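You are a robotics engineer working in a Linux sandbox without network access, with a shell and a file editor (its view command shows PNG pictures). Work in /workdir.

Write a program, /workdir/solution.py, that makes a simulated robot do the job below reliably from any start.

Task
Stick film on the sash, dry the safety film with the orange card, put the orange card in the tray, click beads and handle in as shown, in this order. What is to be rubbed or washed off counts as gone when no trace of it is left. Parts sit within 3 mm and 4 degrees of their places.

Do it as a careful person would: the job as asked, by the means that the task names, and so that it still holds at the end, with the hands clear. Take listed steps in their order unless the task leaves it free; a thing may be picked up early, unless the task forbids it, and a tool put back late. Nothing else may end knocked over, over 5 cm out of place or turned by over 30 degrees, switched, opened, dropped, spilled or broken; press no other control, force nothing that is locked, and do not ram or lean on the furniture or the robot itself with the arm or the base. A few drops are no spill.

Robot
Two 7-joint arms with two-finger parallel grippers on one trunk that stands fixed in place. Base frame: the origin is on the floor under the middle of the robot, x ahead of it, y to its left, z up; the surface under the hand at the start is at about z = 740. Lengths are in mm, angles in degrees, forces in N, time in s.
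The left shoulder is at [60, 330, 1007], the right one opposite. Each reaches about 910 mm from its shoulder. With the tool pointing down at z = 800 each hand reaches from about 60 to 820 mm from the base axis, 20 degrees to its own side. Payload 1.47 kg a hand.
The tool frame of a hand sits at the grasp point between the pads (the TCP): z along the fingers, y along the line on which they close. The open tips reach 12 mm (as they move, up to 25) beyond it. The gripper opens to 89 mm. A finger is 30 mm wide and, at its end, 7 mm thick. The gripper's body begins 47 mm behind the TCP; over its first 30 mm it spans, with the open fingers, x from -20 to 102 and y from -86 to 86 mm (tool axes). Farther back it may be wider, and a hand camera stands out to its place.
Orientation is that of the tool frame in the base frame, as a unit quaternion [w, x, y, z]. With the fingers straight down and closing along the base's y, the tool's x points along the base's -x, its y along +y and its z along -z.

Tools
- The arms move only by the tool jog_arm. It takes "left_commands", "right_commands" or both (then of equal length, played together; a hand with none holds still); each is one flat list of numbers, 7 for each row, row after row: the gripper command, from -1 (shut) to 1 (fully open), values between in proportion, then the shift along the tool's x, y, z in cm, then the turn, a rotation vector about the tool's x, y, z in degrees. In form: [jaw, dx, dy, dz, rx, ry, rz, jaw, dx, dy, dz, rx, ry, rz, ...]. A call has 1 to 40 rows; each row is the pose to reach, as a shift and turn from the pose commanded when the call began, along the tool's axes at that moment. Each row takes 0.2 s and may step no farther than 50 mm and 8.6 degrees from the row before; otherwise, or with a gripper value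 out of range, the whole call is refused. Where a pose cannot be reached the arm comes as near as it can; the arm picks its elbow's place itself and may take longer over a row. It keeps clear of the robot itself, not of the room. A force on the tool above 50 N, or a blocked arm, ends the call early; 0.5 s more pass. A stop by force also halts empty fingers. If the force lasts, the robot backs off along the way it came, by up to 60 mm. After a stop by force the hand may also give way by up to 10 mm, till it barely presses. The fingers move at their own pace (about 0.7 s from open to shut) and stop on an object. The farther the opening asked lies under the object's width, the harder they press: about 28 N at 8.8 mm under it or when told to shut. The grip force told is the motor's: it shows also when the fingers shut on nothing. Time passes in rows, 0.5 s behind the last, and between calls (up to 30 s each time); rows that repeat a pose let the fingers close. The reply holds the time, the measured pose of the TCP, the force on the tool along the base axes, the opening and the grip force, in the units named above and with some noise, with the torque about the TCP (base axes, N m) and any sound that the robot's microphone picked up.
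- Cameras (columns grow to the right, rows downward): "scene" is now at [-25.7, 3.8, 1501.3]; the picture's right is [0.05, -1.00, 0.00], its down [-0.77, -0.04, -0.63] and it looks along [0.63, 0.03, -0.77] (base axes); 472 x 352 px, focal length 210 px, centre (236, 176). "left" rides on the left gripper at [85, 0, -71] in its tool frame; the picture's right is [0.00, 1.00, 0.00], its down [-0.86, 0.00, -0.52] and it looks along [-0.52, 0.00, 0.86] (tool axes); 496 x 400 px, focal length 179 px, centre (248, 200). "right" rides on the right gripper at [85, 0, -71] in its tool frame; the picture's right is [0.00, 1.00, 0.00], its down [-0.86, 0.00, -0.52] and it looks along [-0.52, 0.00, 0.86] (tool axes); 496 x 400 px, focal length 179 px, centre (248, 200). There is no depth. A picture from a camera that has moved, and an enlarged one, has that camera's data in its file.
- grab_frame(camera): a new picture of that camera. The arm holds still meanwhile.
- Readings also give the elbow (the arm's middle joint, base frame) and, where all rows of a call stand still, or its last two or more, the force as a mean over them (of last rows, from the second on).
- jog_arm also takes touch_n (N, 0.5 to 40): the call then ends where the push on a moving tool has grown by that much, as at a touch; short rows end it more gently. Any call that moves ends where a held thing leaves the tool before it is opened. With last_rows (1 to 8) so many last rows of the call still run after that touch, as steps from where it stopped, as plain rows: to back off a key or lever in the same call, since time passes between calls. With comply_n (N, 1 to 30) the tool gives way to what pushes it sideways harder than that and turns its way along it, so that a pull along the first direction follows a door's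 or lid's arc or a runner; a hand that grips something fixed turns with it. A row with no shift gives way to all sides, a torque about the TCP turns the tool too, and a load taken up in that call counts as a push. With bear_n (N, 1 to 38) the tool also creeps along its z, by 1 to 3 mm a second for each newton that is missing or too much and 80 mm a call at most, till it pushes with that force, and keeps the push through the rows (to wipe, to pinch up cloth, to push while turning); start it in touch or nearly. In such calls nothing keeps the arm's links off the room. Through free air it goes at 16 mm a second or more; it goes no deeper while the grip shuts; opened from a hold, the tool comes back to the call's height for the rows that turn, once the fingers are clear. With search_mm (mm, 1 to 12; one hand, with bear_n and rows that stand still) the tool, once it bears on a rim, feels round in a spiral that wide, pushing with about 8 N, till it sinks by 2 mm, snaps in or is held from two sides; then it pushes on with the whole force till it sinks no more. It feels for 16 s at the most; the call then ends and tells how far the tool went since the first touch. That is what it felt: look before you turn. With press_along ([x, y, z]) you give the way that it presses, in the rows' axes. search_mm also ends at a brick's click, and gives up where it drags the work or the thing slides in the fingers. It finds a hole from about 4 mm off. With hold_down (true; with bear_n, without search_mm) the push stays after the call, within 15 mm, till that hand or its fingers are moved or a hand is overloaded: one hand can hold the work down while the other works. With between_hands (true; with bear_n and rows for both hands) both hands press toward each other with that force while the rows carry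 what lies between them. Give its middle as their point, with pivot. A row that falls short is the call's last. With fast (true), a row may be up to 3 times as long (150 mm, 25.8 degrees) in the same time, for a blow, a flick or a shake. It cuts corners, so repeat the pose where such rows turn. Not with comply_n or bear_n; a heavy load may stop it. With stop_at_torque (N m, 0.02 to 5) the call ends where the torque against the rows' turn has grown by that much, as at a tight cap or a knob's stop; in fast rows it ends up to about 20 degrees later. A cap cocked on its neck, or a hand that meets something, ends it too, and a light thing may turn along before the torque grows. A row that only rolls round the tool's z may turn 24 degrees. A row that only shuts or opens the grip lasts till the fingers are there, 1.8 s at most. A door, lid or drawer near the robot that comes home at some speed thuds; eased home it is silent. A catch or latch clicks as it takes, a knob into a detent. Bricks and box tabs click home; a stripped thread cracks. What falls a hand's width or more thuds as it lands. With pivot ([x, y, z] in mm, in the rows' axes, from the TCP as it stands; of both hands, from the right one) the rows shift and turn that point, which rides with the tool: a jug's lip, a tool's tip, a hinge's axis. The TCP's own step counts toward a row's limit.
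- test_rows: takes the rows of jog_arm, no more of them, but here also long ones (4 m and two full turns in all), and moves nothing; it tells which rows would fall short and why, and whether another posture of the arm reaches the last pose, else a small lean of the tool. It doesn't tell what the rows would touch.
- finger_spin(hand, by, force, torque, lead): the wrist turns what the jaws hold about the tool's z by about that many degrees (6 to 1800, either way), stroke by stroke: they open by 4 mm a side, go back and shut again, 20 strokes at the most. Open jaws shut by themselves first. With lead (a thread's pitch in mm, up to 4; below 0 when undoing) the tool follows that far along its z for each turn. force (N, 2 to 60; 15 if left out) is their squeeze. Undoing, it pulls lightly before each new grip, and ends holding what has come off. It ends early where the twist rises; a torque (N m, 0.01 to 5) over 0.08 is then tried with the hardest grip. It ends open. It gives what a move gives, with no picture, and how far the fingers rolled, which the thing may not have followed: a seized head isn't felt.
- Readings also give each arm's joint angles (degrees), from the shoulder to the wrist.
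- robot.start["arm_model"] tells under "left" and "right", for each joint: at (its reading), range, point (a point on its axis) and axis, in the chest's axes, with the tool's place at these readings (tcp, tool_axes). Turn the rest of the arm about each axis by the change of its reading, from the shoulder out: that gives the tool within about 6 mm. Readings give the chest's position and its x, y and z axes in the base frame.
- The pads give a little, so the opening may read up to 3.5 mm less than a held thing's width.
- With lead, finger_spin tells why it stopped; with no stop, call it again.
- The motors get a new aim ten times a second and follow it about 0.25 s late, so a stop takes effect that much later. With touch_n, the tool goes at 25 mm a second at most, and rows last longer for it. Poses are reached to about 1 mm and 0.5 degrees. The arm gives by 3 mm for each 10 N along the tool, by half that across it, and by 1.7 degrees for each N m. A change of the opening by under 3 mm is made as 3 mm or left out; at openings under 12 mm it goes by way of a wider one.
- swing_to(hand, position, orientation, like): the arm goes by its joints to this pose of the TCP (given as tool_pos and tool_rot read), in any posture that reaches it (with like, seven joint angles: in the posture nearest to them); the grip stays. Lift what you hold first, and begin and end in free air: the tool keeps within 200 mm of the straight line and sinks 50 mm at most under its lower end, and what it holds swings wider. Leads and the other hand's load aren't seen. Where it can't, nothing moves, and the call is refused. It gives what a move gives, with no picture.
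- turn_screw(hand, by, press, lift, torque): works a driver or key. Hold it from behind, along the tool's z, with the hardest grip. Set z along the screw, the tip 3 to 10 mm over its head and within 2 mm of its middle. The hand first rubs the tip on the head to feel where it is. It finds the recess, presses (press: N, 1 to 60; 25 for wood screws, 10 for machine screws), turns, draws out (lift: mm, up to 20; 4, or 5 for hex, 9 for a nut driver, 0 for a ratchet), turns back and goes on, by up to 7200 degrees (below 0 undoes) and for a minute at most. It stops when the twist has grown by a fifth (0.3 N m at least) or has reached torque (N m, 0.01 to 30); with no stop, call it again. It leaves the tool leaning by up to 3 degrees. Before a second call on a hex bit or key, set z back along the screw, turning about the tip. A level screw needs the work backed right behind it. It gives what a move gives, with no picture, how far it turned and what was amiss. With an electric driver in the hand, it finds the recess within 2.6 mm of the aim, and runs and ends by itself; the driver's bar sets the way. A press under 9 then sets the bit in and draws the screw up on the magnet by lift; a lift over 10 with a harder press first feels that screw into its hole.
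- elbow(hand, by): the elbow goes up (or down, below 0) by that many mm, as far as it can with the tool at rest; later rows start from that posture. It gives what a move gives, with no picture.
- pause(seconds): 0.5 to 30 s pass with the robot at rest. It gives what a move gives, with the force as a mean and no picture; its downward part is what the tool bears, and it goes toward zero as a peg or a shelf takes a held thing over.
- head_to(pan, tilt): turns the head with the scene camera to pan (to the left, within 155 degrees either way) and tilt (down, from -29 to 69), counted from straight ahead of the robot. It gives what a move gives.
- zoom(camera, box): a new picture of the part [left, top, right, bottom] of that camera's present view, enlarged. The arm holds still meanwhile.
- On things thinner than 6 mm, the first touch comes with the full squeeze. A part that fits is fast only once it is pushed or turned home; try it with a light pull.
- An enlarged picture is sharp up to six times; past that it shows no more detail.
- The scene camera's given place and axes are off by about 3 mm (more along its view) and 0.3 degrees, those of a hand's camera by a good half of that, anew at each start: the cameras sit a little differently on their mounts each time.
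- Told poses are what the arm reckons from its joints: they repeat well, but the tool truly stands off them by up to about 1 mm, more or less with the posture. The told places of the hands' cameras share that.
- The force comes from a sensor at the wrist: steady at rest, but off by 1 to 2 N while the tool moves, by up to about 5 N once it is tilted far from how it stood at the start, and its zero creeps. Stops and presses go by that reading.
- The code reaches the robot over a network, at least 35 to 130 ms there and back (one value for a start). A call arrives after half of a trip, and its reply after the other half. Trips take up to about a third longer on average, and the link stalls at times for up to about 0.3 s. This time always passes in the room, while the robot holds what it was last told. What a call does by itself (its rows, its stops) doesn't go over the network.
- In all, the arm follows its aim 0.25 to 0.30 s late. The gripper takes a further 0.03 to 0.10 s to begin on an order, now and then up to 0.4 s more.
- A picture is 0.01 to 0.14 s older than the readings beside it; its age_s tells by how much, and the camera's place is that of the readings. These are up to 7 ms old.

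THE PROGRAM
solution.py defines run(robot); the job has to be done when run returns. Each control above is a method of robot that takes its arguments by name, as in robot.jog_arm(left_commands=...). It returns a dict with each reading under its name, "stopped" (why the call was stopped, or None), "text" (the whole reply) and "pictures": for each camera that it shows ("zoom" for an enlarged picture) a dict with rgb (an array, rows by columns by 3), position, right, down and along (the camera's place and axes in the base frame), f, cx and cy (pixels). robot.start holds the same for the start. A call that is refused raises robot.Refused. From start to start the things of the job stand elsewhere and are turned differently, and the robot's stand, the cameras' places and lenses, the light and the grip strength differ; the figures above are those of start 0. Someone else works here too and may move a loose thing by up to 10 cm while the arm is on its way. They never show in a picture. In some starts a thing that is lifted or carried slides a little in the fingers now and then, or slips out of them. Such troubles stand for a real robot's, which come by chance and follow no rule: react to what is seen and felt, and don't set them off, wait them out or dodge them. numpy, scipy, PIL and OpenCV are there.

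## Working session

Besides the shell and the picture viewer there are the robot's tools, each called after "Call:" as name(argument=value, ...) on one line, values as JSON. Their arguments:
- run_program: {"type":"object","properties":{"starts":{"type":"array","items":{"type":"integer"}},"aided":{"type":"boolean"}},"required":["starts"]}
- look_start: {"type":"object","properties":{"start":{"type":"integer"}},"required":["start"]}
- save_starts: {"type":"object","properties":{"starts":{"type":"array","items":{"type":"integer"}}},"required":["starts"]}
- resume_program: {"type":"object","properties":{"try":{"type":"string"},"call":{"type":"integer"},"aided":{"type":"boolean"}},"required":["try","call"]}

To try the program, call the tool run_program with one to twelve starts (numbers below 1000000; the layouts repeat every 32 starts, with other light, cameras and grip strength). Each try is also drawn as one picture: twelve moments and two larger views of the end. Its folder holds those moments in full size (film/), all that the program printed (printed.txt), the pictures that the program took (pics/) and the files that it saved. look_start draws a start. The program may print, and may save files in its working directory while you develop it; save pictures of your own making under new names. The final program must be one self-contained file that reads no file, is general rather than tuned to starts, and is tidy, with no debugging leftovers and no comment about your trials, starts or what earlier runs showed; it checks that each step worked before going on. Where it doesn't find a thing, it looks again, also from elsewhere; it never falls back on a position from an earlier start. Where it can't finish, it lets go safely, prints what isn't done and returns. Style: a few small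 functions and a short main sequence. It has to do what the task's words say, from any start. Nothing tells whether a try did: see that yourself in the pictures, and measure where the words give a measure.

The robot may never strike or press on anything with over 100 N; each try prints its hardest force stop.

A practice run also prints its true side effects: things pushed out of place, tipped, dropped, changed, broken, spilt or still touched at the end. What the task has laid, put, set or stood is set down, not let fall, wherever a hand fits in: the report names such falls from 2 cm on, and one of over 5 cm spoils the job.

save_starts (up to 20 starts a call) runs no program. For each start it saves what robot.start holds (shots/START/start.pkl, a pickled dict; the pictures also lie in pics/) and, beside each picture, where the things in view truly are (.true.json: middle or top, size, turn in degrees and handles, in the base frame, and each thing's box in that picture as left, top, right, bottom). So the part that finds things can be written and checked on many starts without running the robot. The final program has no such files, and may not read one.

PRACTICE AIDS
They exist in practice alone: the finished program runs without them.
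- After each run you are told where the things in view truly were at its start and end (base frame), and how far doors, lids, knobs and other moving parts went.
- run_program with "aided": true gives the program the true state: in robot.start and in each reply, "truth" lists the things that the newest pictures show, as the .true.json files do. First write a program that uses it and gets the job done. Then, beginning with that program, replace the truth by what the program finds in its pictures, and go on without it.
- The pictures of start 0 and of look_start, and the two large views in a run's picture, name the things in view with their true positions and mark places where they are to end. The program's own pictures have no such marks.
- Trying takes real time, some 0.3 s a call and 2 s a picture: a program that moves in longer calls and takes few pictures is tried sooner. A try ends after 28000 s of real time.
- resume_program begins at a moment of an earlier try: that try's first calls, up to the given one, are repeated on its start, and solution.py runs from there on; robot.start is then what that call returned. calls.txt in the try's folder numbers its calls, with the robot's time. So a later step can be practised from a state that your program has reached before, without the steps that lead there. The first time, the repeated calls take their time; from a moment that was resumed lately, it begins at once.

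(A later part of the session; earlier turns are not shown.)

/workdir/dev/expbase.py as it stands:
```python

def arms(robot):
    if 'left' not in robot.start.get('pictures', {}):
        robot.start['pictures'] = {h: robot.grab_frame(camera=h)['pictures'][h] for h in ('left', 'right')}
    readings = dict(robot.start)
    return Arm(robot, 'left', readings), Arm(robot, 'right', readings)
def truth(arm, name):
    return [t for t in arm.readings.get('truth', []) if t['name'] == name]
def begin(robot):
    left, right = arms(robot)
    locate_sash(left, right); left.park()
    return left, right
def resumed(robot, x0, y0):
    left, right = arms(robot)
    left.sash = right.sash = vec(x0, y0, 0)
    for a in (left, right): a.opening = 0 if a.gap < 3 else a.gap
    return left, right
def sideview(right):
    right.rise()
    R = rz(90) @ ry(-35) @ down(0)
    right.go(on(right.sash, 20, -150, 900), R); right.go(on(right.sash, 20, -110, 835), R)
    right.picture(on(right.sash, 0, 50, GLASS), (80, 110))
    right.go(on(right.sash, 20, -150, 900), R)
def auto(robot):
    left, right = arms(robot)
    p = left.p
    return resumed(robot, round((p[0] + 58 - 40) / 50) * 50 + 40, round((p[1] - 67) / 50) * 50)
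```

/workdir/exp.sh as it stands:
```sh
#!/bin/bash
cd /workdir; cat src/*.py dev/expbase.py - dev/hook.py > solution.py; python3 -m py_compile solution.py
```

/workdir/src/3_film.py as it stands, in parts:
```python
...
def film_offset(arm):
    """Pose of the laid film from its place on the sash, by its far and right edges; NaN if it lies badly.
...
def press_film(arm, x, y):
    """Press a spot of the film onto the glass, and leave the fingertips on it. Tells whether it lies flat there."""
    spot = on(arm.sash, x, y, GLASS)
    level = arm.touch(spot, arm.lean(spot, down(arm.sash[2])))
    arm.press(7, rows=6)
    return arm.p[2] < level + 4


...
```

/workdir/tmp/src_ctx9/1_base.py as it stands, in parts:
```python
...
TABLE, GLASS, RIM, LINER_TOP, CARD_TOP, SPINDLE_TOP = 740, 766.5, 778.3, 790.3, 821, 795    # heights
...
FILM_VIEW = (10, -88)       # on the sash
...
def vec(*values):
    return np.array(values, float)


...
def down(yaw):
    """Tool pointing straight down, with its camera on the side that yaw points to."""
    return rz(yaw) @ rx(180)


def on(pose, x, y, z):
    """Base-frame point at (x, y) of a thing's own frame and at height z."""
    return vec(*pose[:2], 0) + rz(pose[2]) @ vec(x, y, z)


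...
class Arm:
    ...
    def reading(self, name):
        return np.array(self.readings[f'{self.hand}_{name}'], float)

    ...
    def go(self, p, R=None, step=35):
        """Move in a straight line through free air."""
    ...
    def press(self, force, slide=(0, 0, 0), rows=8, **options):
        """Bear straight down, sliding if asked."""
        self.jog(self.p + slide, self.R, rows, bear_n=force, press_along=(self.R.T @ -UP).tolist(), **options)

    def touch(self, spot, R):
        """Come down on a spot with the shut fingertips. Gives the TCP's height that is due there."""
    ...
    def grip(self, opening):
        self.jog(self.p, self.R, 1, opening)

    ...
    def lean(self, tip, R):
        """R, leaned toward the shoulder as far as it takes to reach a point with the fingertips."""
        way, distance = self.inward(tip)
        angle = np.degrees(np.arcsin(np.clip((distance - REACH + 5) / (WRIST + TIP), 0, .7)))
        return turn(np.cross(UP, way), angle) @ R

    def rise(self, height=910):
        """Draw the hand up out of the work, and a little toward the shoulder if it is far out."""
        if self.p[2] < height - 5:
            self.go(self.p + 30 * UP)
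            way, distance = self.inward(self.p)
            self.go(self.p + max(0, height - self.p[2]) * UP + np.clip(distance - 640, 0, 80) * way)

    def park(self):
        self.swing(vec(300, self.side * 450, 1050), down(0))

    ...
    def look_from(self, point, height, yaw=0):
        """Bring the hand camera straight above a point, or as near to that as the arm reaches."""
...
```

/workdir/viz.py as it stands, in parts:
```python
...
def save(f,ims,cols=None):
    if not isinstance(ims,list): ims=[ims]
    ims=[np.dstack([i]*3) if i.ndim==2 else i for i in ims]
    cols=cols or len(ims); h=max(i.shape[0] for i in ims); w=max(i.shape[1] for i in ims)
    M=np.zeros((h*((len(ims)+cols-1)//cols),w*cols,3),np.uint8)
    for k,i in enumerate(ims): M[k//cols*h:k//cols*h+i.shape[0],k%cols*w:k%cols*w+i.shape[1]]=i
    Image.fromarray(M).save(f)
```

Call:
resume_program(try="087_start25", call=112, aided=true)

```text
start 25: the program ran to its end; ended at 188 s after 11 calls; force stops 0; side effects: none; picture: runs/088_start25/film.png
truly, at the start (base frame, mm): safety film middle [744.0, 260.0, 790.0], turned -90.0 degrees; orange card middle [563.0, 185.0, 785.0], turned -90.0 degrees; tray top [583.0, 326.0, 744.0], turned -100.0 degrees; long bead middle [751.0, -385.0, 745.0], turned 86.0 degrees; short bead middle [648.0, -311.0, 745.0], turned -124.0 degrees; long bead middle [708.0, -231.0, 745.0], turned -178.0 degrees; short bead middle [633.0, -522.0, 745.0], turned -126.0 degrees; sash handle middle [527.0, -278.0, 749.0], turned -47.0 degrees; drip tray middle [583.0, 326.0, 751.0], turned -100.0 degrees; small sash middle [690.0, -50.0, 773.0], turned -90.0 degrees
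truly, at the end (base frame, mm): safety film middle [690.0, -50.0, 773.0], turned -89.0 degrees; orange card middle [563.0, 185.0, 785.0], turned -90.0 degrees; tray top [583.0, 326.0, 744.0], turned -100.0 degrees; long bead middle [751.0, -385.0, 745.0], turned 86.0 degrees; short bead middle [648.0, -311.0, 745.0], turned -124.0 degrees; long bead middle [708.0, -231.0, 745.0], turned -178.0 degrees; sash handle middle [527.0, -278.0, 749.0], turned -47.0 degrees; small sash middle [690.0, -50.0, 773.0], turned -90.0 degrees; drip tray middle [583.0, 326.0, 751.0], turned -100.0 degrees; sash leaflet middle [1000.0, -108.0, 873.0], turned -87.0 degrees
[-1.41613176  0.19886787  1.39432944]
```

```bash
cd /workdir && grep "T safety" runs/088_start25/log.txt; head -2 runs/088_start25/log.txt | cut -c1-150; python3 - <<'E'
import glob
from PIL import Image
fs=sorted(glob.glob('runs/088_start25/pics/*zoom.png'))[-2:]
W=Image.new('RGB',(1400,560))
for k,f in enumerate(fs): W.paste(Image.open(f).convert('RGB').resize((700,560),Image.LANCZOS),(700*k,0))
W.save('tmp/m.png')
E
```

```text
      T safety film (690.0, -50.0, 773.0) -89.0 0 (766.0, 779.0) rel [47. 73. 50.]
1 t181 r swing/rise/go  [643.2  23.1 822.6] F [ 0  0 -1] gap 0.0 q [31 52  0 63  0 65 31]  
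      T safety film (690.0, -50.0, 773.0) -89.0 0 (766.0, 779.0) rel [47. 73. 50.]
```

View /workdir/tmp/m.png

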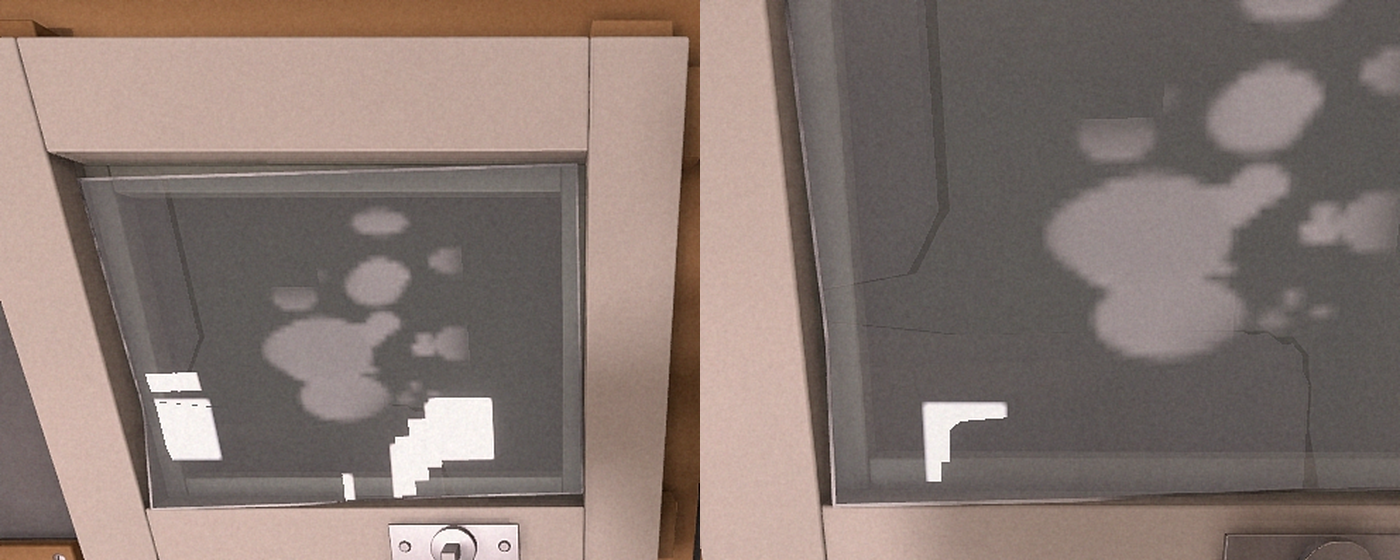

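```bash
cd /workdir && ./exp.sh <<'E'
def run(robot):
    left, right = resumed(robot, 690, -50)
    def look(*a):
        right.look_from(on(right.sash, *FILM_VIEW, GLASS), 250)
        print(*a, film_offset(right).round(1), [(t['centre'], t['foot_top_z']) for t in truth(right, 'safety film')])
    for x, y, f, d in ((-35, 73, 4, 4), (20, 73, 4, 4), (-35, 73, 10, 5), (20, 73, 10, 5)):
        spot = on(right.sash, x, y, GLASS)
        level = right.touch(spot, right.lean(spot, down(0)))
        p = right.p
        right.press(f, (d, 0, 0), rows=8)
        s = (right.p - p).round(1), round(right.p[2] - level, 1), right.reading('contact_force')
        look(x, y, f, *s)
E
```

```text
(no output)
```

Call:
resume_program(try="087_start25", call=112, aided=true)

```text
start 25: the program ran to its end; ended at 242 s after 47 calls; force stops 0; side effects: none; picture: runs/089_start25/film.png
truly, at the start (base frame, mm): safety film middle [744.0, 260.0, 790.0], turned -90.0 degrees; orange card middle [563.0, 185.0, 785.0], turned -90.0 degrees; tray top [583.0, 326.0, 744.0], turned -100.0 degrees; long bead middle [751.0, -385.0, 745.0], turned 86.0 degrees; short bead middle [648.0, -311.0, 745.0], turned -124.0 degrees; long bead middle [708.0, -231.0, 745.0], turned -178.0 degrees; short bead middle [633.0, -522.0, 745.0], turned -126.0 degrees; sash handle middle [527.0, -278.0, 749.0], turned -47.0 degrees; drip tray middle [583.0, 326.0, 751.0], turned -100.0 degrees; small sash middle [690.0, -50.0, 773.0], turned -90.0 degrees
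truly, at the end (base frame, mm): safety film middle [690.0, -50.0, 773.0], turned -89.0 degrees; orange card middle [563.0, 185.0, 785.0], turned -90.0 degrees; tray top [583.0, 326.0, 744.0], turned -100.0 degrees; long bead middle [751.0, -385.0, 745.0], turned 86.0 degrees; short bead middle [648.0, -311.0, 745.0], turned -124.0 degrees; long bead middle [708.0, -231.0, 745.0], turned -178.0 degrees; short bead middle [633.0, -522.0, 745.0], turned -126.0 degrees; sash handle middle [527.0, -278.0, 749.0], turned -47.0 degrees; small sash middle [690.0, -50.0, 773.0], turned -90.0 degrees; sash leaflet middle [1000.0, -108.0, 873.0], turned -87.0 degrees; drip tray middle [583.0, 326.0, 751.0], turned -100.0 degrees
-35 73 4 [ 2.9 -0.1 -0.7] 6.7 [-1.3  0.6  4.3] [-1.4  0.2  1.4] [([690.0, -50.0, 773.0], [766.0, 779.0])]
20 73 4 [ 2.8  1.2 -0.2] 0.5 [-2.3 -0.9  4.8] [-1.4  0.2  1.4] [([690.0, -50.0, 773.0], [766.0, 779.0])]
-35 73 10 [ 5.7  1.5 -1.7] 6.0 [-2.2  0.2  8.2] [-1.4  0.2  1.4] [([690.0, -50.0, 773.0], [766.0, 779.0])]
20 73 10 [ 3.7  1.3 -0.2] 0.4 [-5.3 -2.   9.7] [-1.4  0.2  1.4] [([690.0, -50.0, 773.0], [766.0, 779.0])]
```

```bash
cd /workdir && sed -n '64,76p' runs/087_start25/calls.txt | tr '\n' ';'; cat > tmp/e_hold.py <<'E'
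def run(robot):
    left, right = resumed(robot, 690, -50)
    left.sash = right.sash = vec(690.3, -49.5, 0)
    def look(*a):
        right.look_from(on(right.sash, *FILM_VIEW, GLASS), 250)
        print(*a, film_offset(right).round(1), [(t['centre'], t['foot_top_z']) for t in truth(right, 'safety film')], left.reading('contact_force'))
    look('start')
    for x, y in SPOTS:
        press_film(right, x, y)
        if LOOK: look(x, y)
    if LOOK: press_film(right, x, y)
    left.grip(12)
    left.go(left.p - 50 * left.R[:, 2], step=5)
    left.rise(940)
    left.go(left.p + (0, max(0, right.sash[1] + 250 - left.p[1]), 0))
    left.park()
    look('end')
SPOTS, LOOK = ((47, 12), (47, -30), (47, -73)), True
E
./exp.sh < tmp/e_hold.py
```

```text
64 104.2 s jog_arm;65 106.0 s jog_arm;66 107.6 s jog_arm;67 108.4 s jog_arm;68 109.7 s jog_arm;69 112.6 s swing_to;70 114.3 s jog_arm;71 114.3 s zoom;72 115.2 s jog_arm;73 116.6 s jog_arm;74 119.2 s jog_arm;75 122.1 s jog_arm;76 123.9 s jog_arm;
```

Call:
resume_program(try="087_start25", call=71, aided=true)

```text
start 25: the program ran to its end; ended at 190 s after 55 calls; force stops 0; side effects: none; picture: runs/090_start25/film.png
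truly, at the start (base frame, mm): safety film middle [744.0, 260.0, 790.0], turned -90.0 degrees; orange card middle [563.0, 185.0, 785.0], turned -90.0 degrees; tray top [583.0, 326.0, 744.0], turned -100.0 degrees; long bead middle [751.0, -385.0, 745.0], turned 86.0 degrees; short bead middle [648.0, -311.0, 745.0], turned -124.0 degrees; long bead middle [708.0, -231.0, 745.0], turned -178.0 degrees; short bead middle [633.0, -522.0, 745.0], turned -126.0 degrees; sash handle middle [527.0, -278.0, 749.0], turned -47.0 degrees; drip tray middle [583.0, 326.0, 751.0], turned -100.0 degrees; small sash middle [690.0, -50.0, 773.0], turned -90.0 degrees
truly, at the end (base frame, mm): safety film middle [689.0, -51.0, 767.0], turned -90.0 degrees; orange card middle [563.0, 185.0, 785.0], turned -90.0 degrees; tray top [583.0, 326.0, 744.0], turned -100.0 degrees; long bead middle [751.0, -385.0, 745.0], turned 86.0 degrees; short bead middle [648.0, -311.0, 745.0], turned -124.0 degrees; long bead middle [708.0, -231.0, 745.0], turned -178.0 degrees; short bead middle [633.0, -522.0, 745.0], turned -126.0 degrees; sash handle middle [527.0, -278.0, 749.0], turned -47.0 degrees; small sash middle [690.0, -50.0, 773.0], turned -90.0 degrees; sash leaflet middle [1000.0, -108.0, 873.0], turned -87.0 degrees; drip tray middle [583.0, 326.0, 751.0], turned -100.0 degrees
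start [-1.3 -0.5 -0.5] [([689.0, -52.0, 784.0], [766.0, 802.0])] [-0.1  0.2  0. ]
47 12 [-1.2 -0.6 -0.5] [([689.0, -52.0, 784.0], [766.0, 802.0])] [-0.1  0.3  0. ]
47 -30 [-0.8 -0.4 -0.4] [([689.0, -52.0, 784.0], [766.0, 802.0])] [ 0.2  0.  -0.3]
47 -73 [-0.7 -0.3 -0.2] [([689.0, -51.0, 784.0], [766.0, 802.0])] [0.  0.5 0.3]
end [-0.9 -0.4 -0.2] [([689.0, -51.0, 767.0], [766.0, 767.0])] [ 0.1  0.2 -0.2]
```

```bash
cd /workdir && cat > tmp/e_hold.py <<'E'
def run(robot):
    left, right = resumed(robot, 690, -50)
    left.sash = right.sash = vec(690.3, -49.5, 0)
    left.grip(12)
    p, R = left.p, left.R
    for k in range(1, 6):
        left.go(p - 10 * k * R[:, 2], step=5)
        print(k, left.reading('contact_force'), right.reading('contact_force'), [(t['centre'], t['yaw'], t['foot_top_z']) for t in truth(right, 'safety film')])
    left.rise(940)
    left.go(left.p + (0, max(0, right.sash[1] + 250 - left.p[1]), 0))
    left.park()
    right.look_from(on(right.sash, *FILM_VIEW, GLASS), 250)
    print(film_offset(right).round(1))
E
./exp.sh < tmp/e_hold.py; sed -n '86,96p' runs/087_start25/calls.txt | tr '\n' ';'
```

```text
86 138.8 s jog_arm;87 141.6 s jog_arm;88 143.4 s jog_arm;89 144.4 s jog_arm;90 147.1 s jog_arm;91 147.9 s jog_arm;92 149.1 s jog_arm;93 151.7 s jog_arm;94 154.9 s swing_to;95 155.9 s jog_arm;96 156.7 s jog_arm;
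```

Call:
resume_program(try="087_start25", call=88, aided=true)

```text
start 25: the program ran to its end; ended at 164 s after 18 calls; force stops 0; side effects: none; picture: runs/091_start25/film.png
truly, at the start (base frame, mm): safety film middle [744.0, 260.0, 790.0], turned -90.0 degrees; orange card middle [563.0, 185.0, 785.0], turned -90.0 degrees; tray top [583.0, 326.0, 744.0], turned -100.0 degrees; long bead middle [751.0, -385.0, 745.0], turned 86.0 degrees; short bead middle [648.0, -311.0, 745.0], turned -124.0 degrees; long bead middle [708.0, -231.0, 745.0], turned -178.0 degrees; short bead middle [633.0, -522.0, 745.0], turned -126.0 degrees; sash handle middle [527.0, -278.0, 749.0], turned -47.0 degrees; drip tray middle [583.0, 326.0, 751.0], turned -100.0 degrees; small sash middle [690.0, -50.0, 773.0], turned -90.0 degrees
truly, at the end (base frame, mm): safety film middle [689.0, -51.0, 772.0], turned -89.0 degrees; orange card middle [563.0, 185.0, 785.0], turned -90.0 degrees; tray top [583.0, 326.0, 744.0], turned -100.0 degrees; long bead middle [751.0, -385.0, 745.0], turned 86.0 degrees; short bead middle [648.0, -311.0, 745.0], turned -124.0 degrees; long bead middle [708.0, -231.0, 745.0], turned -178.0 degrees; short bead middle [633.0, -522.0, 745.0], turned -126.0 degrees; sash handle middle [527.0, -278.0, 749.0], turned -47.0 degrees; small sash middle [690.0, -50.0, 773.0], turned -90.0 degrees; sash leaflet middle [1000.0, -108.0, 873.0], turned -87.0 degrees; drip tray middle [583.0, 326.0, 751.0], turned -100.0 degrees
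1 [-0.1  0.4  0. ] [-1.2 -0.5  7.7] [([689.0, -51.0, 782.0], -89.0, [766.0, 797.0])]
2 [-1.5 -0.5  0.9] [-1.  -0.6  7.8] [([689.0, -51.0, 781.0], -89.0, [766.0, 795.0])]
3 [-0.2  0.4 -0.3] [-1.3 -0.4  7.6] [([689.0, -51.0, 772.0], -89.0, [766.0, 777.0])]
4 [-0.1  0.4 -0.2] [-1.2 -0.3  7.9] [([689.0, -51.0, 772.0], -89.0, [766.0, 777.0])]
5 [-0.1  0.4  0. ] [-1.  -0.2  7.8] [([689.0, -51.0, 772.0], -89.0, [766.0, 777.0])]
[-1.6 -0.3  0.8]
```

```bash
cd /workdir && ./build.sh && diff solution.py tmp/solution_087.py && echo same; wc solution.py; cat build.sh; ls
```

```text
same
 1011  6122 45210 solution.py
#!/bin/bash
# build.sh            -> final program;   build.sh "film card beads" -> development build with log
cd /workdir
cat src/*.py > solution.py
if [ -n "$1" ]; then echo "STAGES='$1'" >> solution.py; cat dev/expbase.py >> solution.py; echo >> solution.py; cat dev/hook.py >> solution.py; fi
python3 -m pyflakes solution.py 2>/dev/null || python3 -m py_compile solution.py
__pycache__
build.sh
cl.sh
dev
ds.py
ed.py
exp.sh
fl.sh
fs.py
fz.py
last.sh
lg.sh
mk.sh
mont.py
off.py
ofp.py
pa.py
pics
pics.py
prof.py
pz.py
rs.sh
runs
shots
slips.py
solution.py
src
start0
t1.py
t2.py
tmp
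tz.sh
viz.py
wetv.py
```

```bash
cd /workdir && cat src/1_base.py src/3_film.py
```

```text
"""Glaze a small sash: stick the film on, dry it with the card, put the card in the tray,
then click in the four beads and the handle.

Lengths are in mm, angles in degrees. A pose on the bench is (x, y, yaw) in the base frame.
"""
import cv2
import numpy as np
from scipy.ndimage import gaussian_filter1d
from scipy.spatial.transform import Rotation

TABLE, GLASS, RIM, LINER_TOP, CARD_TOP, SPINDLE_TOP = 740, 766.5, 778.3, 790.3, 821, 795    # heights
LONG, SHORT, BEAD_WIDTH, BEAD_HEIGHT, HUB, CARD_WIDTH = 199, 116, 11, 20, 21, 7.5           # sizes of the parts
SPINDLE = (-88, -40)        # on the sash
FILM_VIEW = (10, -88)       # on the sash
DEEP = 14                   # how far the fingers reach down a bead while they carry it
TIP = 24                    # from the TCP to the shut fingertips
CARD_EDGE = 69              # from the TCP to the wiping edge of the held card
WRIST = 247                 # from the TCP back to the wrist
REACH = 700                 # from shoulder to wrist, with some bend left in the elbow


class Failed(Exception):
    """A step did not work out."""


def check(condition, trouble):
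    if not condition:
        raise Failed(trouble)


# ---------------------------------------------------------------- geometry

def vec(*values):
    return np.array(values, float)


def turn(axis, angle):
    return cv2.Rodrigues(np.radians(angle) * np.asarray(axis, float))[0]


def rx(angle):
    return turn((1, 0, 0), angle)


def ry(angle):
    return turn((0, 1, 0), angle)


def rz(angle):
    return turn((0, 0, 1), angle)


UP = vec(0, 0, 1)
CAMERA, CAMERA_AXES = vec(85, 0, -71), ry(-31) @ rz(90)


def down(yaw):
    """Tool pointing straight down, with its camera on the side that yaw points to."""
    return rz(yaw) @ rx(180)


def on(pose, x, y, z):
    """Base-frame point at (x, y) of a thing's own frame and at height z."""
    return vec(*pose[:2], 0) + rz(pose[2]) @ vec(x, y, z)


def project(camera, points):
    ray = np.asarray(points) - camera['position']
    scale = camera['f'] / (ray @ camera['along'])
    return np.stack([camera['cx'] + scale * (ray @ camera['right']),
                     camera['cy'] + scale * (ray @ camera['down'])], -1)


# ---------------------------------------------------------------- arms

class Chain:
    """Kinematics of one arm, used to choose postures away from the joint limits."""

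    def __init__(self, start, hand):
        model = start['arm_model'][hand]
        self.at, self.limits = np.array(model['at']), np.array(model['range'])
        self.points = np.array(model['point']) + start['chest position']
        self.axes = np.array(model['axis']) / np.linalg.norm(model['axis'], axis=1)[:, None]
        self.tcp = np.array(model['tcp']) + start['chest position']
        self.tool = Rotation.from_matrix(np.transpose(model['tool_axes'])).as_matrix()

    def forward(self, q):
        R, shift, points, axes = np.eye(3), np.zeros(3), [], []
        for point, axis, angle in zip(self.points, self.axes, q - self.at):
            points.append(R @ point + shift)
            axes.append(R @ axis)
            R = R @ turn(axis, angle)
            shift = points[-1] - R @ point
        return R @ self.tcp + shift, R @ self.tool, np.array(points), np.array(axes)

    def solve(self, p, R, q):
        rest = q * [1, 1, 1, 1, 0, 1, 0]
        for k in range(60):
            p_now, R_now, points, axes = self.forward(q)
            miss = np.r_[(p - p_now) / 300, cv2.Rodrigues(R @ R_now.T)[0].ravel()]
            J = np.vstack([np.cross(axes, p_now - points).T / 300, axes.T])
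            inverse = J.T @ np.linalg.inv(J @ J.T + 1e-3 * np.eye(6))
            step = np.degrees(inverse @ miss) + (k < 40) * .3 * (np.eye(7) - inverse @ J) @ (rest - q)
            q = np.clip(q + step / max(1, np.abs(step).max() / 23), self.limits[:, 0] + 3, self.limits[:, 1] - 3)
        return q, 300 * np.linalg.norm(miss)

    def posture(self, p, R, near):
        """Cost and joint angles of the most comfortable posture for a tool pose."""
        options = []
        for seed in [vec(20, 0, 0, 105, q5, 75, q7) for q5 in (0, 80, -80) for q7 in (-120, 0, 120)]:
            q, miss = self.solve(p, R, seed)
            margin = np.abs(q[:, None] - self.limits).min()
            options.append((100 * miss + .3 * np.abs(q[[1, 2, 4]]).sum() + 5 * max(0, 30 - margin)
                            + .1 * np.abs(q - near).sum(), q))
        return min(options, key=lambda option: option[0])


class Arm:
    """One arm, moved in base-frame poses. Both arms share `readings`, the newest reply."""

    def __init__(self, robot, hand, readings):
        self.robot, self.hand, self.readings = robot, hand, readings
        self.chain = Chain(robot.start, hand)
        self.shoulder, self.side = self.chain.points[0], 1 if hand == 'left' else -1
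        self.opening, self.clicked, self.picked_at = 89, False, None
        self.sash, self.bare_sash, self.camera_shift = None, None, np.zeros(3)

    def reading(self, name):
        return np.array(self.readings[f'{self.hand}_{name}'], float)

    p = property(lambda self: self.reading('tool_pos'))
    R = property(lambda self: Rotation.from_quat(np.roll(self.reading('tool_rot'), -1)).as_matrix())
    gap = property(lambda self: float(self.reading('finger_gap')))
    loaded = property(lambda self: self.opening == 0 and self.gap > 2)

    def call(self, tool, **arguments):
        try:
            reply = getattr(self.robot, tool)(**arguments)
        except self.robot.Refused as refusal:
            raise Failed(f'{tool} was refused: {refusal}') from None
        self.readings.update(reply)
        self.clicked |= any(sound in str(reply.get('heard')) for sound in ('snap', 'click'))
        return reply

    def jog(self, p, R, rows, opening=None, **options):
        shift = self.R.T @ (p - self.p) / 10
        spin = Rotation.from_matrix(self.R.T @ R).as_rotvec(degrees=True)
        rows = min(40, int(max(rows, np.linalg.norm(spin) // 7.5 + 1)))
        before, self.opening = self.opening, self.opening if opening is None else min(opening, 89)
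        commands = [[2 * (before + (self.opening - before) * t) / 89 - 1, *shift * t, *spin * t]
                    for t in np.arange(1, rows + 1) / rows]
        return self.call('jog_arm', **{f'{self.hand}_commands': np.ravel(commands).tolist()}, **options)

    def go(self, p, R=None, step=35):
        """Move in a straight line through free air."""
        R, empty = self.R if R is None else R, self.gap < .15
        for _ in range(3):
            stopped = self.jog(p, R, np.linalg.norm(p - self.p) // step + 1)['stopped']
            check(not stopped or (empty and 'left the tool' in stopped), stopped)
            if np.linalg.norm(p - self.p) < 3:
                return
        check(np.linalg.norm(p - self.p) < 15, f'the {self.hand} arm falls short')

    def feel(self, p, R=None, force=3):
        """Move slowly toward p. Tells whether something was touched on the way."""
        rows = np.linalg.norm(p - self.p) // 4 + 1
        return bool(self.jog(p, self.R if R is None else R, rows, touch_n=force)['stopped'])

    def press(self, force, slide=(0, 0, 0), rows=8, **options):
        """Bear straight down, sliding if asked."""
        self.jog(self.p + slide, self.R, rows, bear_n=force, press_along=(self.R.T @ -UP).tolist(), **options)

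    def touch(self, spot, R):
        """Come down on a spot with the shut fingertips. Gives the TCP's height that is due there."""
        p = spot + (15 * abs(R[2, 0]) + 7 * abs(R[2, 1])) * UP - TIP * R[:, 2]
        self.go(self.p + max(10, p[2] + 35 - self.p[2]) * UP)
        self.grip(0)
        self.go(p + 35 * UP, R)
        check(self.feel(p - 12 * UP, R), 'the fingers met nothing')
        return p[2]

    def grip(self, opening):
        self.jog(self.p, self.R, 1, opening)

    def holds(self, width, tolerance=2.5):
        return self.opening == 0 and abs(self.gap - width) < tolerance

    def take(self, name, width):
        """Shut the fingers on a thing, and open them again if what they meet is not that wide."""
        opening = self.opening
        self.grip(0)
        if not self.holds(width):
            self.grip(opening)
            raise Failed(f'the {name} is not between the fingers')

    def is_fast(self):
        """Try the held thing with a light pull."""
        self.jog(self.p + 6 * UP, self.R, 6)
        return self.reading('contact_force')[2] < -5

    def posture(self, p, R):
        return self.chain.posture(p, R, self.reading('joint angles'))

    def swing(self, p, R):
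        """Go by the joints to a pose high above the bench."""
        self.rise()
        stopped = self.call('swing_to', hand=self.hand, position=p.tolist(), like=self.posture(p, R)[1].tolist(),
                            orientation=np.roll(Rotation.from_matrix(R).as_quat(), 1).tolist())['stopped']
        check(not stopped, stopped)

    def inward(self, p):
        """Level direction and distance from p to the shoulder."""
        way = (self.shoulder - p) * (1, 1, 0)
        return way / np.linalg.norm(way), np.linalg.norm(way)

    def lean(self, tip, R):
        """R, leaned toward the shoulder as far as it takes to reach a point with the fingertips."""
        way, distance = self.inward(tip)
        angle = np.degrees(np.arcsin(np.clip((distance - REACH + 5) / (WRIST + TIP), 0, .7)))
        return turn(np.cross(UP, way), angle) @ R

    def rise(self, height=910):
        """Draw the hand up out of the work, and a little toward the shoulder if it is far out."""
        if self.p[2] < height - 5:
            self.go(self.p + 30 * UP)
            way, distance = self.inward(self.p)
            self.go(self.p + max(0, height - self.p[2]) * UP + np.clip(distance - 640, 0, 80) * way)

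    def park(self):
        self.swing(vec(300, self.side * 450, 1050), down(0))

    def picture(self, point, half):
        """Enlarged hand-camera picture of the level rectangle with the given half sides round a point."""
        right, below, along = (self.R @ CAMERA_AXES).T
        camera = dict(self.robot.start['pictures'][self.hand], position=self.p + self.R @ CAMERA,
                      right=right, down=below, along=along)
        corners = project(camera, [point + vec(a * half[0], b * half[1], 0) for a in (-1, 1) for b in (-1, 1)])
        size = camera['rgb'].shape[1::-1]
        box = np.r_[np.clip(corners.min(0), 0, np.subtract(size, 80)), np.clip(corners.max(0), 80, size)]
        picture = self.call('zoom', camera=self.hand, box=box.astype(int).tolist())['pictures']['zoom']
        return dict(picture, position=picture['position'] + self.R @ self.camera_shift)

    def look_from(self, point, height, yaw=0):
        """Bring the hand camera straight above a point, or as near to that as the arm reaches."""
        R = rz(yaw) @ ry(-12) @ down(0)
        p = point + height * UP - R @ CAMERA
        stretch = p - WRIST * R[:, 2] - self.shoulder
        p = p - stretch * max(0, 1 - REACH / np.linalg.norm(stretch))
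        self.swing(p, R)
        self.go(p, R)

    def look_down(self, point, height, half, yaw=0):
        self.look_from(point, height, yaw)
        return self.picture(point, half)


# ---------------------------------------------------------------- film

def film_grip(pose, z, pitch=40, offset=(0, 0, 0)):
    """Tool pose that holds the turned-up near left corner of a film lying at a pose and height."""
    tip = on(pose, -39.6, 69, z + 14.1) + rz(pose[2]) @ offset
    R = rz(pose[2]) @ ry(pitch - 90) @ down(90)
    return tip - TIP * R[:, 2], R


def find_film(arm):
    rough, _ = survey(arm, 'film', [LINER], range(-30, 31, 2))
    liner, picture = inspect(arm, 'film', LINER, rough, (105, 130))
    return refine(picture, FILM, vec(*on(liner, -16, 0, 0)[:2], liner[2]), (1.5, 1))[0]


def peel_film(arm):
    """Pinch the overhanging corner of the film and ease it off its liner."""
    film = find_film(arm)
    p, R = film_grip(film, LINER_TOP, offset=(-2, 0, -20))
    arm.grip(36)
    arm.swing(p - 50 * R[:, 2] + 80 * UP, R)
    arm.go(p - 35 * R[:, 2], R)
    arm.go(p, R, step=10)
    arm.go(*film_grip(film, LINER_TOP), step=5)
    arm.go(*film_grip(film, LINER_TOP))
    arm.grip(0)
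    check(arm.holds(1, .85), 'the film is not between the fingers')
    check(not arm.jog(arm.p + 30 * UP, arm.R, 40, comply_n=1.5)['stopped'], 'the film does not come off its liner')
    arm.go(*film_grip(film, LINER_TOP, offset=(0, -50, 110)), step=6)
    arm.go(*film_grip(film, LINER_TOP, 15, (5, -82, 186)), step=15)
    check(arm.holds(1, .85), 'the film slipped out of the fingers')


def unroll_film(arm, place):
    """Roll the hanging film out on the glass from right to left."""
    arm.go(*film_grip(place, GLASS, 15, (10, -110, 200)), step=15)
    for angle, pitch in ((65, 15), (50, 15), (35, 20), (20, 28), (8, 36)):
        sin, cos = np.sin(np.radians(angle)), np.cos(np.radians(angle))
        arm.go(*film_grip(place, GLASS, pitch, (10 * sin, -170 * (1 - cos) - 12 * sin, 170 * sin)), step=8)
    arm.go(*film_grip(place, GLASS + 16), step=8)
    arm.feel(*film_grip(place, GLASS + 7), force=2)


def film_covers_pane(picture, sash):
    """Tell whether no edge of the film lies across the far rim, and none of the dark pane is bare
    outside the corner that the left hand holds."""
    rim = cv2.blur(sample(picture, WHITE, sash_grid(sash, (86, 92), RIM, .5))[-23:], (25, 1))
    streaks = np.ptp(rim, axis=0)
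    pane = cv2.blur(sample(picture, WHITE, sash_grid(sash, (55, 85), GLASS, 1)), (9, 9))
    pane[:38, 115:] = np.nan
    return streaks.max() - np.median(streaks) < .03 and np.nanmin(pane) > np.median(rim) - .95


def film_offset(arm):
    """Pose of the laid film from its place on the sash, by its far and right edges; NaN if it lies badly.
    The camera has to be above FILM_VIEW, where a wave does not seem to shift the right edge."""
    picture = arm.picture(on(arm.sash, 15, -10, GLASS), (95, 130))
    sash = refine(picture, FRAME_CORNER, arm.sash, (5, 3, 1.5))[0]
    film, _, fit = refine(picture, LAID_FILM, sash + (-2, 2, 0), (8, 3, 1.5))
    return film - sash if fit > .6 and film_covers_pane(picture, sash) else np.full(3, np.nan)


def align_film(left, right, offset):
    """Slide the wet film about by its corner until all of it will fall inside the recess, and tell whether
    it will. The film clings and then slips, so a move that it has not followed is not asked for twice."""
    lag = np.zeros(3)
    for limit in np.linspace(.8, 1.5, 7):
        x, y, yaw = offset
        if np.isnan(x):
            break
        if max(1.7 * yaw - x, y + 1.2 * abs(yaw)) < limit and max(abs(x - .15) + 1.7 * abs(yaw), -y) < 2.3:
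            return True
        p = left.p - (x - 1.5 * yaw - .4, y + .8, 0) - lag / 2
        left.jog(p, left.R, 2)
        lag += (p - left.p) * (1, 1, 0)
        offset = film_offset(right)
    return False


def lay_film(left, right):
    """Lay the film in the recess. If it cannot be brought square, peel it back steeply, so that
    the sash stays down, and lay it again with a better aim."""
    place = vec(*on(left.sash, -.2, -1.9, 0)[:2], left.sash[2] - .4)
    for tries_left in reversed(range(8)):
        unroll_film(left, place)
        right.look_from(on(right.sash, *FILM_VIEW, GLASS), 250)
        offset = film_offset(right)
        if align_film(left, right, offset):
            return
        check(tries_left, 'the film will not lie square in the recess')
        right.park()
        left.go(*film_grip(place, GLASS + 7, 20, (8, -112, 112)), step=4)
        check(left.holds(1, .85), 'the film slipped out of the fingers')
        place -= np.clip(np.nan_to_num(offset + (0, 1, 0)), -2, 2) * (.5, .8, 0)


def press_film(arm, x, y):
    """Press a spot of the film onto the glass, and leave the fingertips on it. Tells whether it lies flat there."""
    spot = on(arm.sash, x, y, GLASS)
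    level = arm.touch(spot, arm.lean(spot, down(arm.sash[2])))
    arm.press(7, rows=6)
    return arm.p[2] < level + 4


def stick_film(left, right):
    """The right hand sticks the right half of the film down, from the middle outward so that no wave is shut in,
    and holds it while the left hand lets go. Only then does the left half lie flat, and can be stuck too."""
    if left.opening == 0:
        for y in (12, -30, -73):
            press_film(right, 47, y)
        left.grip(12)
        left.go(left.p - 50 * left.R[:, 2], step=5)
        left.rise(940)
        left.go(left.p + (0, max(0, right.sash[1] + 250 - left.p[1]), 0))
        left.park()
    for x, y in ((47, 35), (47, 73), (-45, 73), (-45, -73)):
        check(press_film(right, x, y), 'the film does not lie flat')
    right.look_from(on(right.sash, *FILM_VIEW, GLASS), 250)
    check(np.hypot(*film_offset(right)[:2]) < 3, 'the film is not in its place')
    right.park()


# ---------------------------------------------------------------- card

def take_card(arm):
    if arm.holds(CARD_WIDTH):
        return
    rough, _ = survey(arm, 'card holder', [HOLDER], range(-30, 31, 2))
    card, _ = inspect(arm, 'card', CARD, rough, (50, 85))
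    p, R = on(card, 0, 0, CARD_TOP - 3), rz(card[2]) @ ry(5) @ down(90)
    arm.grip(30)
    arm.swing(p - 110 * R[:, 2], R)
    arm.go(p - 35 * R[:, 2], R)
    check(not arm.feel(p, R), 'the fingers met something on their way to the card')
    arm.take('card', CARD_WIDTH)
    arm.picked_at = p, R
    arm.go(p - 110 * R[:, 2], R, step=15)


def wipe(arm, force):
    """Draw the card's edge over the whole film in overlapping strokes."""
    start = on(arm.sash, 15, -90, GLASS)
    lean = next((angle for angle in range(25, 45) if arm.inward(
        start + (WRIST + CARD_EDGE) * rx(-angle) @ UP)[1] < REACH), 45)
    R = rz(arm.sash[2]) @ rx(-lean) @ down(0)
    arm.swing(start + 100 * UP - CARD_EDGE * R[:, 2] + (0, 60, 0), R)
    for x in (15, -15):
        p = on(arm.sash, x, -90, GLASS) - CARD_EDGE * R[:, 2]
        arm.go(p + 25 * UP, R)
        check(arm.feel(p - 15 * UP, R) and arm.holds(CARD_WIDTH), 'the card did not meet the film')
        arm.press(force, rz(arm.sash[2]) @ vec(0, 170, 0), rows=22)
        arm.go(arm.p + 30 * UP)
    arm.rise(960)


def wet_area(arm):
    """Area of the pale patches of water on the film, leaving out the glare of the lamp."""
    picture = arm.look_down(on(arm.sash, 0, 0, GLASS), 260, (85, 115))
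    blue = sample(picture, (0, 0, 1), sash_grid(arm.sash, (54, 82), GLASS, .5))
    glare = cv2.dilate(np.uint8(blue > np.log(200)), np.ones((11, 11)))
    return cv2.erode(np.uint8(blue > np.nanmedian(blue) + .12) & ~glare, np.ones((3, 3))).sum() / 4


def dry_film(arm):
    take_card(arm)
    for force in (6, 10, 14):
        wipe(arm, force)
        if wet_area(arm) < 5:
            return
    raise Failed('the film is still wet')


def stow_card(arm):
    """Stand the card's edge in the tray and let its top down on the lower finger."""
    def slanted(pitch):
        return rz(tray[2]) @ rx(pitch - 90) @ down(0)

    take_card(arm)
    tray, _ = survey(arm, 'tray', [TRAY], range(-90, 90, 3))
    tray, _ = inspect(arm, 'tray', TRAY, tray, (110, 110))
    R = slanted(42)
    p = on(tray, 0, -45, TABLE + 4) - CARD_EDGE * R[:, 2]
    arm.swing(p + 120 * UP, R)
    arm.go(p + 45 * UP, R)
    seen, _ = search(arm.picture(on(tray, 0, 0, TRAY.z), (90, 90)), [TRAY], tray, (20, 20), tray[2] + np.arange(-8, 9))
    check(seen is not None and np.abs(seen - tray).max() < 7.5, 'the tray is no longer where it was seen')
    check(arm.feel(p - 12 * UP, R, force=2), 'the card did not meet the tray')
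    arm.grip(26)
    for pitch, y, height in ((50, 5, 17), (60, 18, 10), (65, 28, 7), (65, 36, 7)):
        R = slanted(pitch)
        arm.go(on(tray, 0, y, TABLE + 4 + height) + R @ vec(0, 13, -22), R, step=4)
    picture = arm.look_down(on(tray, 0, 0, TRAY.z), 230, (110, 110))
    card, _ = search(picture, [LAID_CARD], tray, (35, 35), range(0, 180, 3))
    check(card is not None, 'the card does not lie in the tray')
    arm.park()
```

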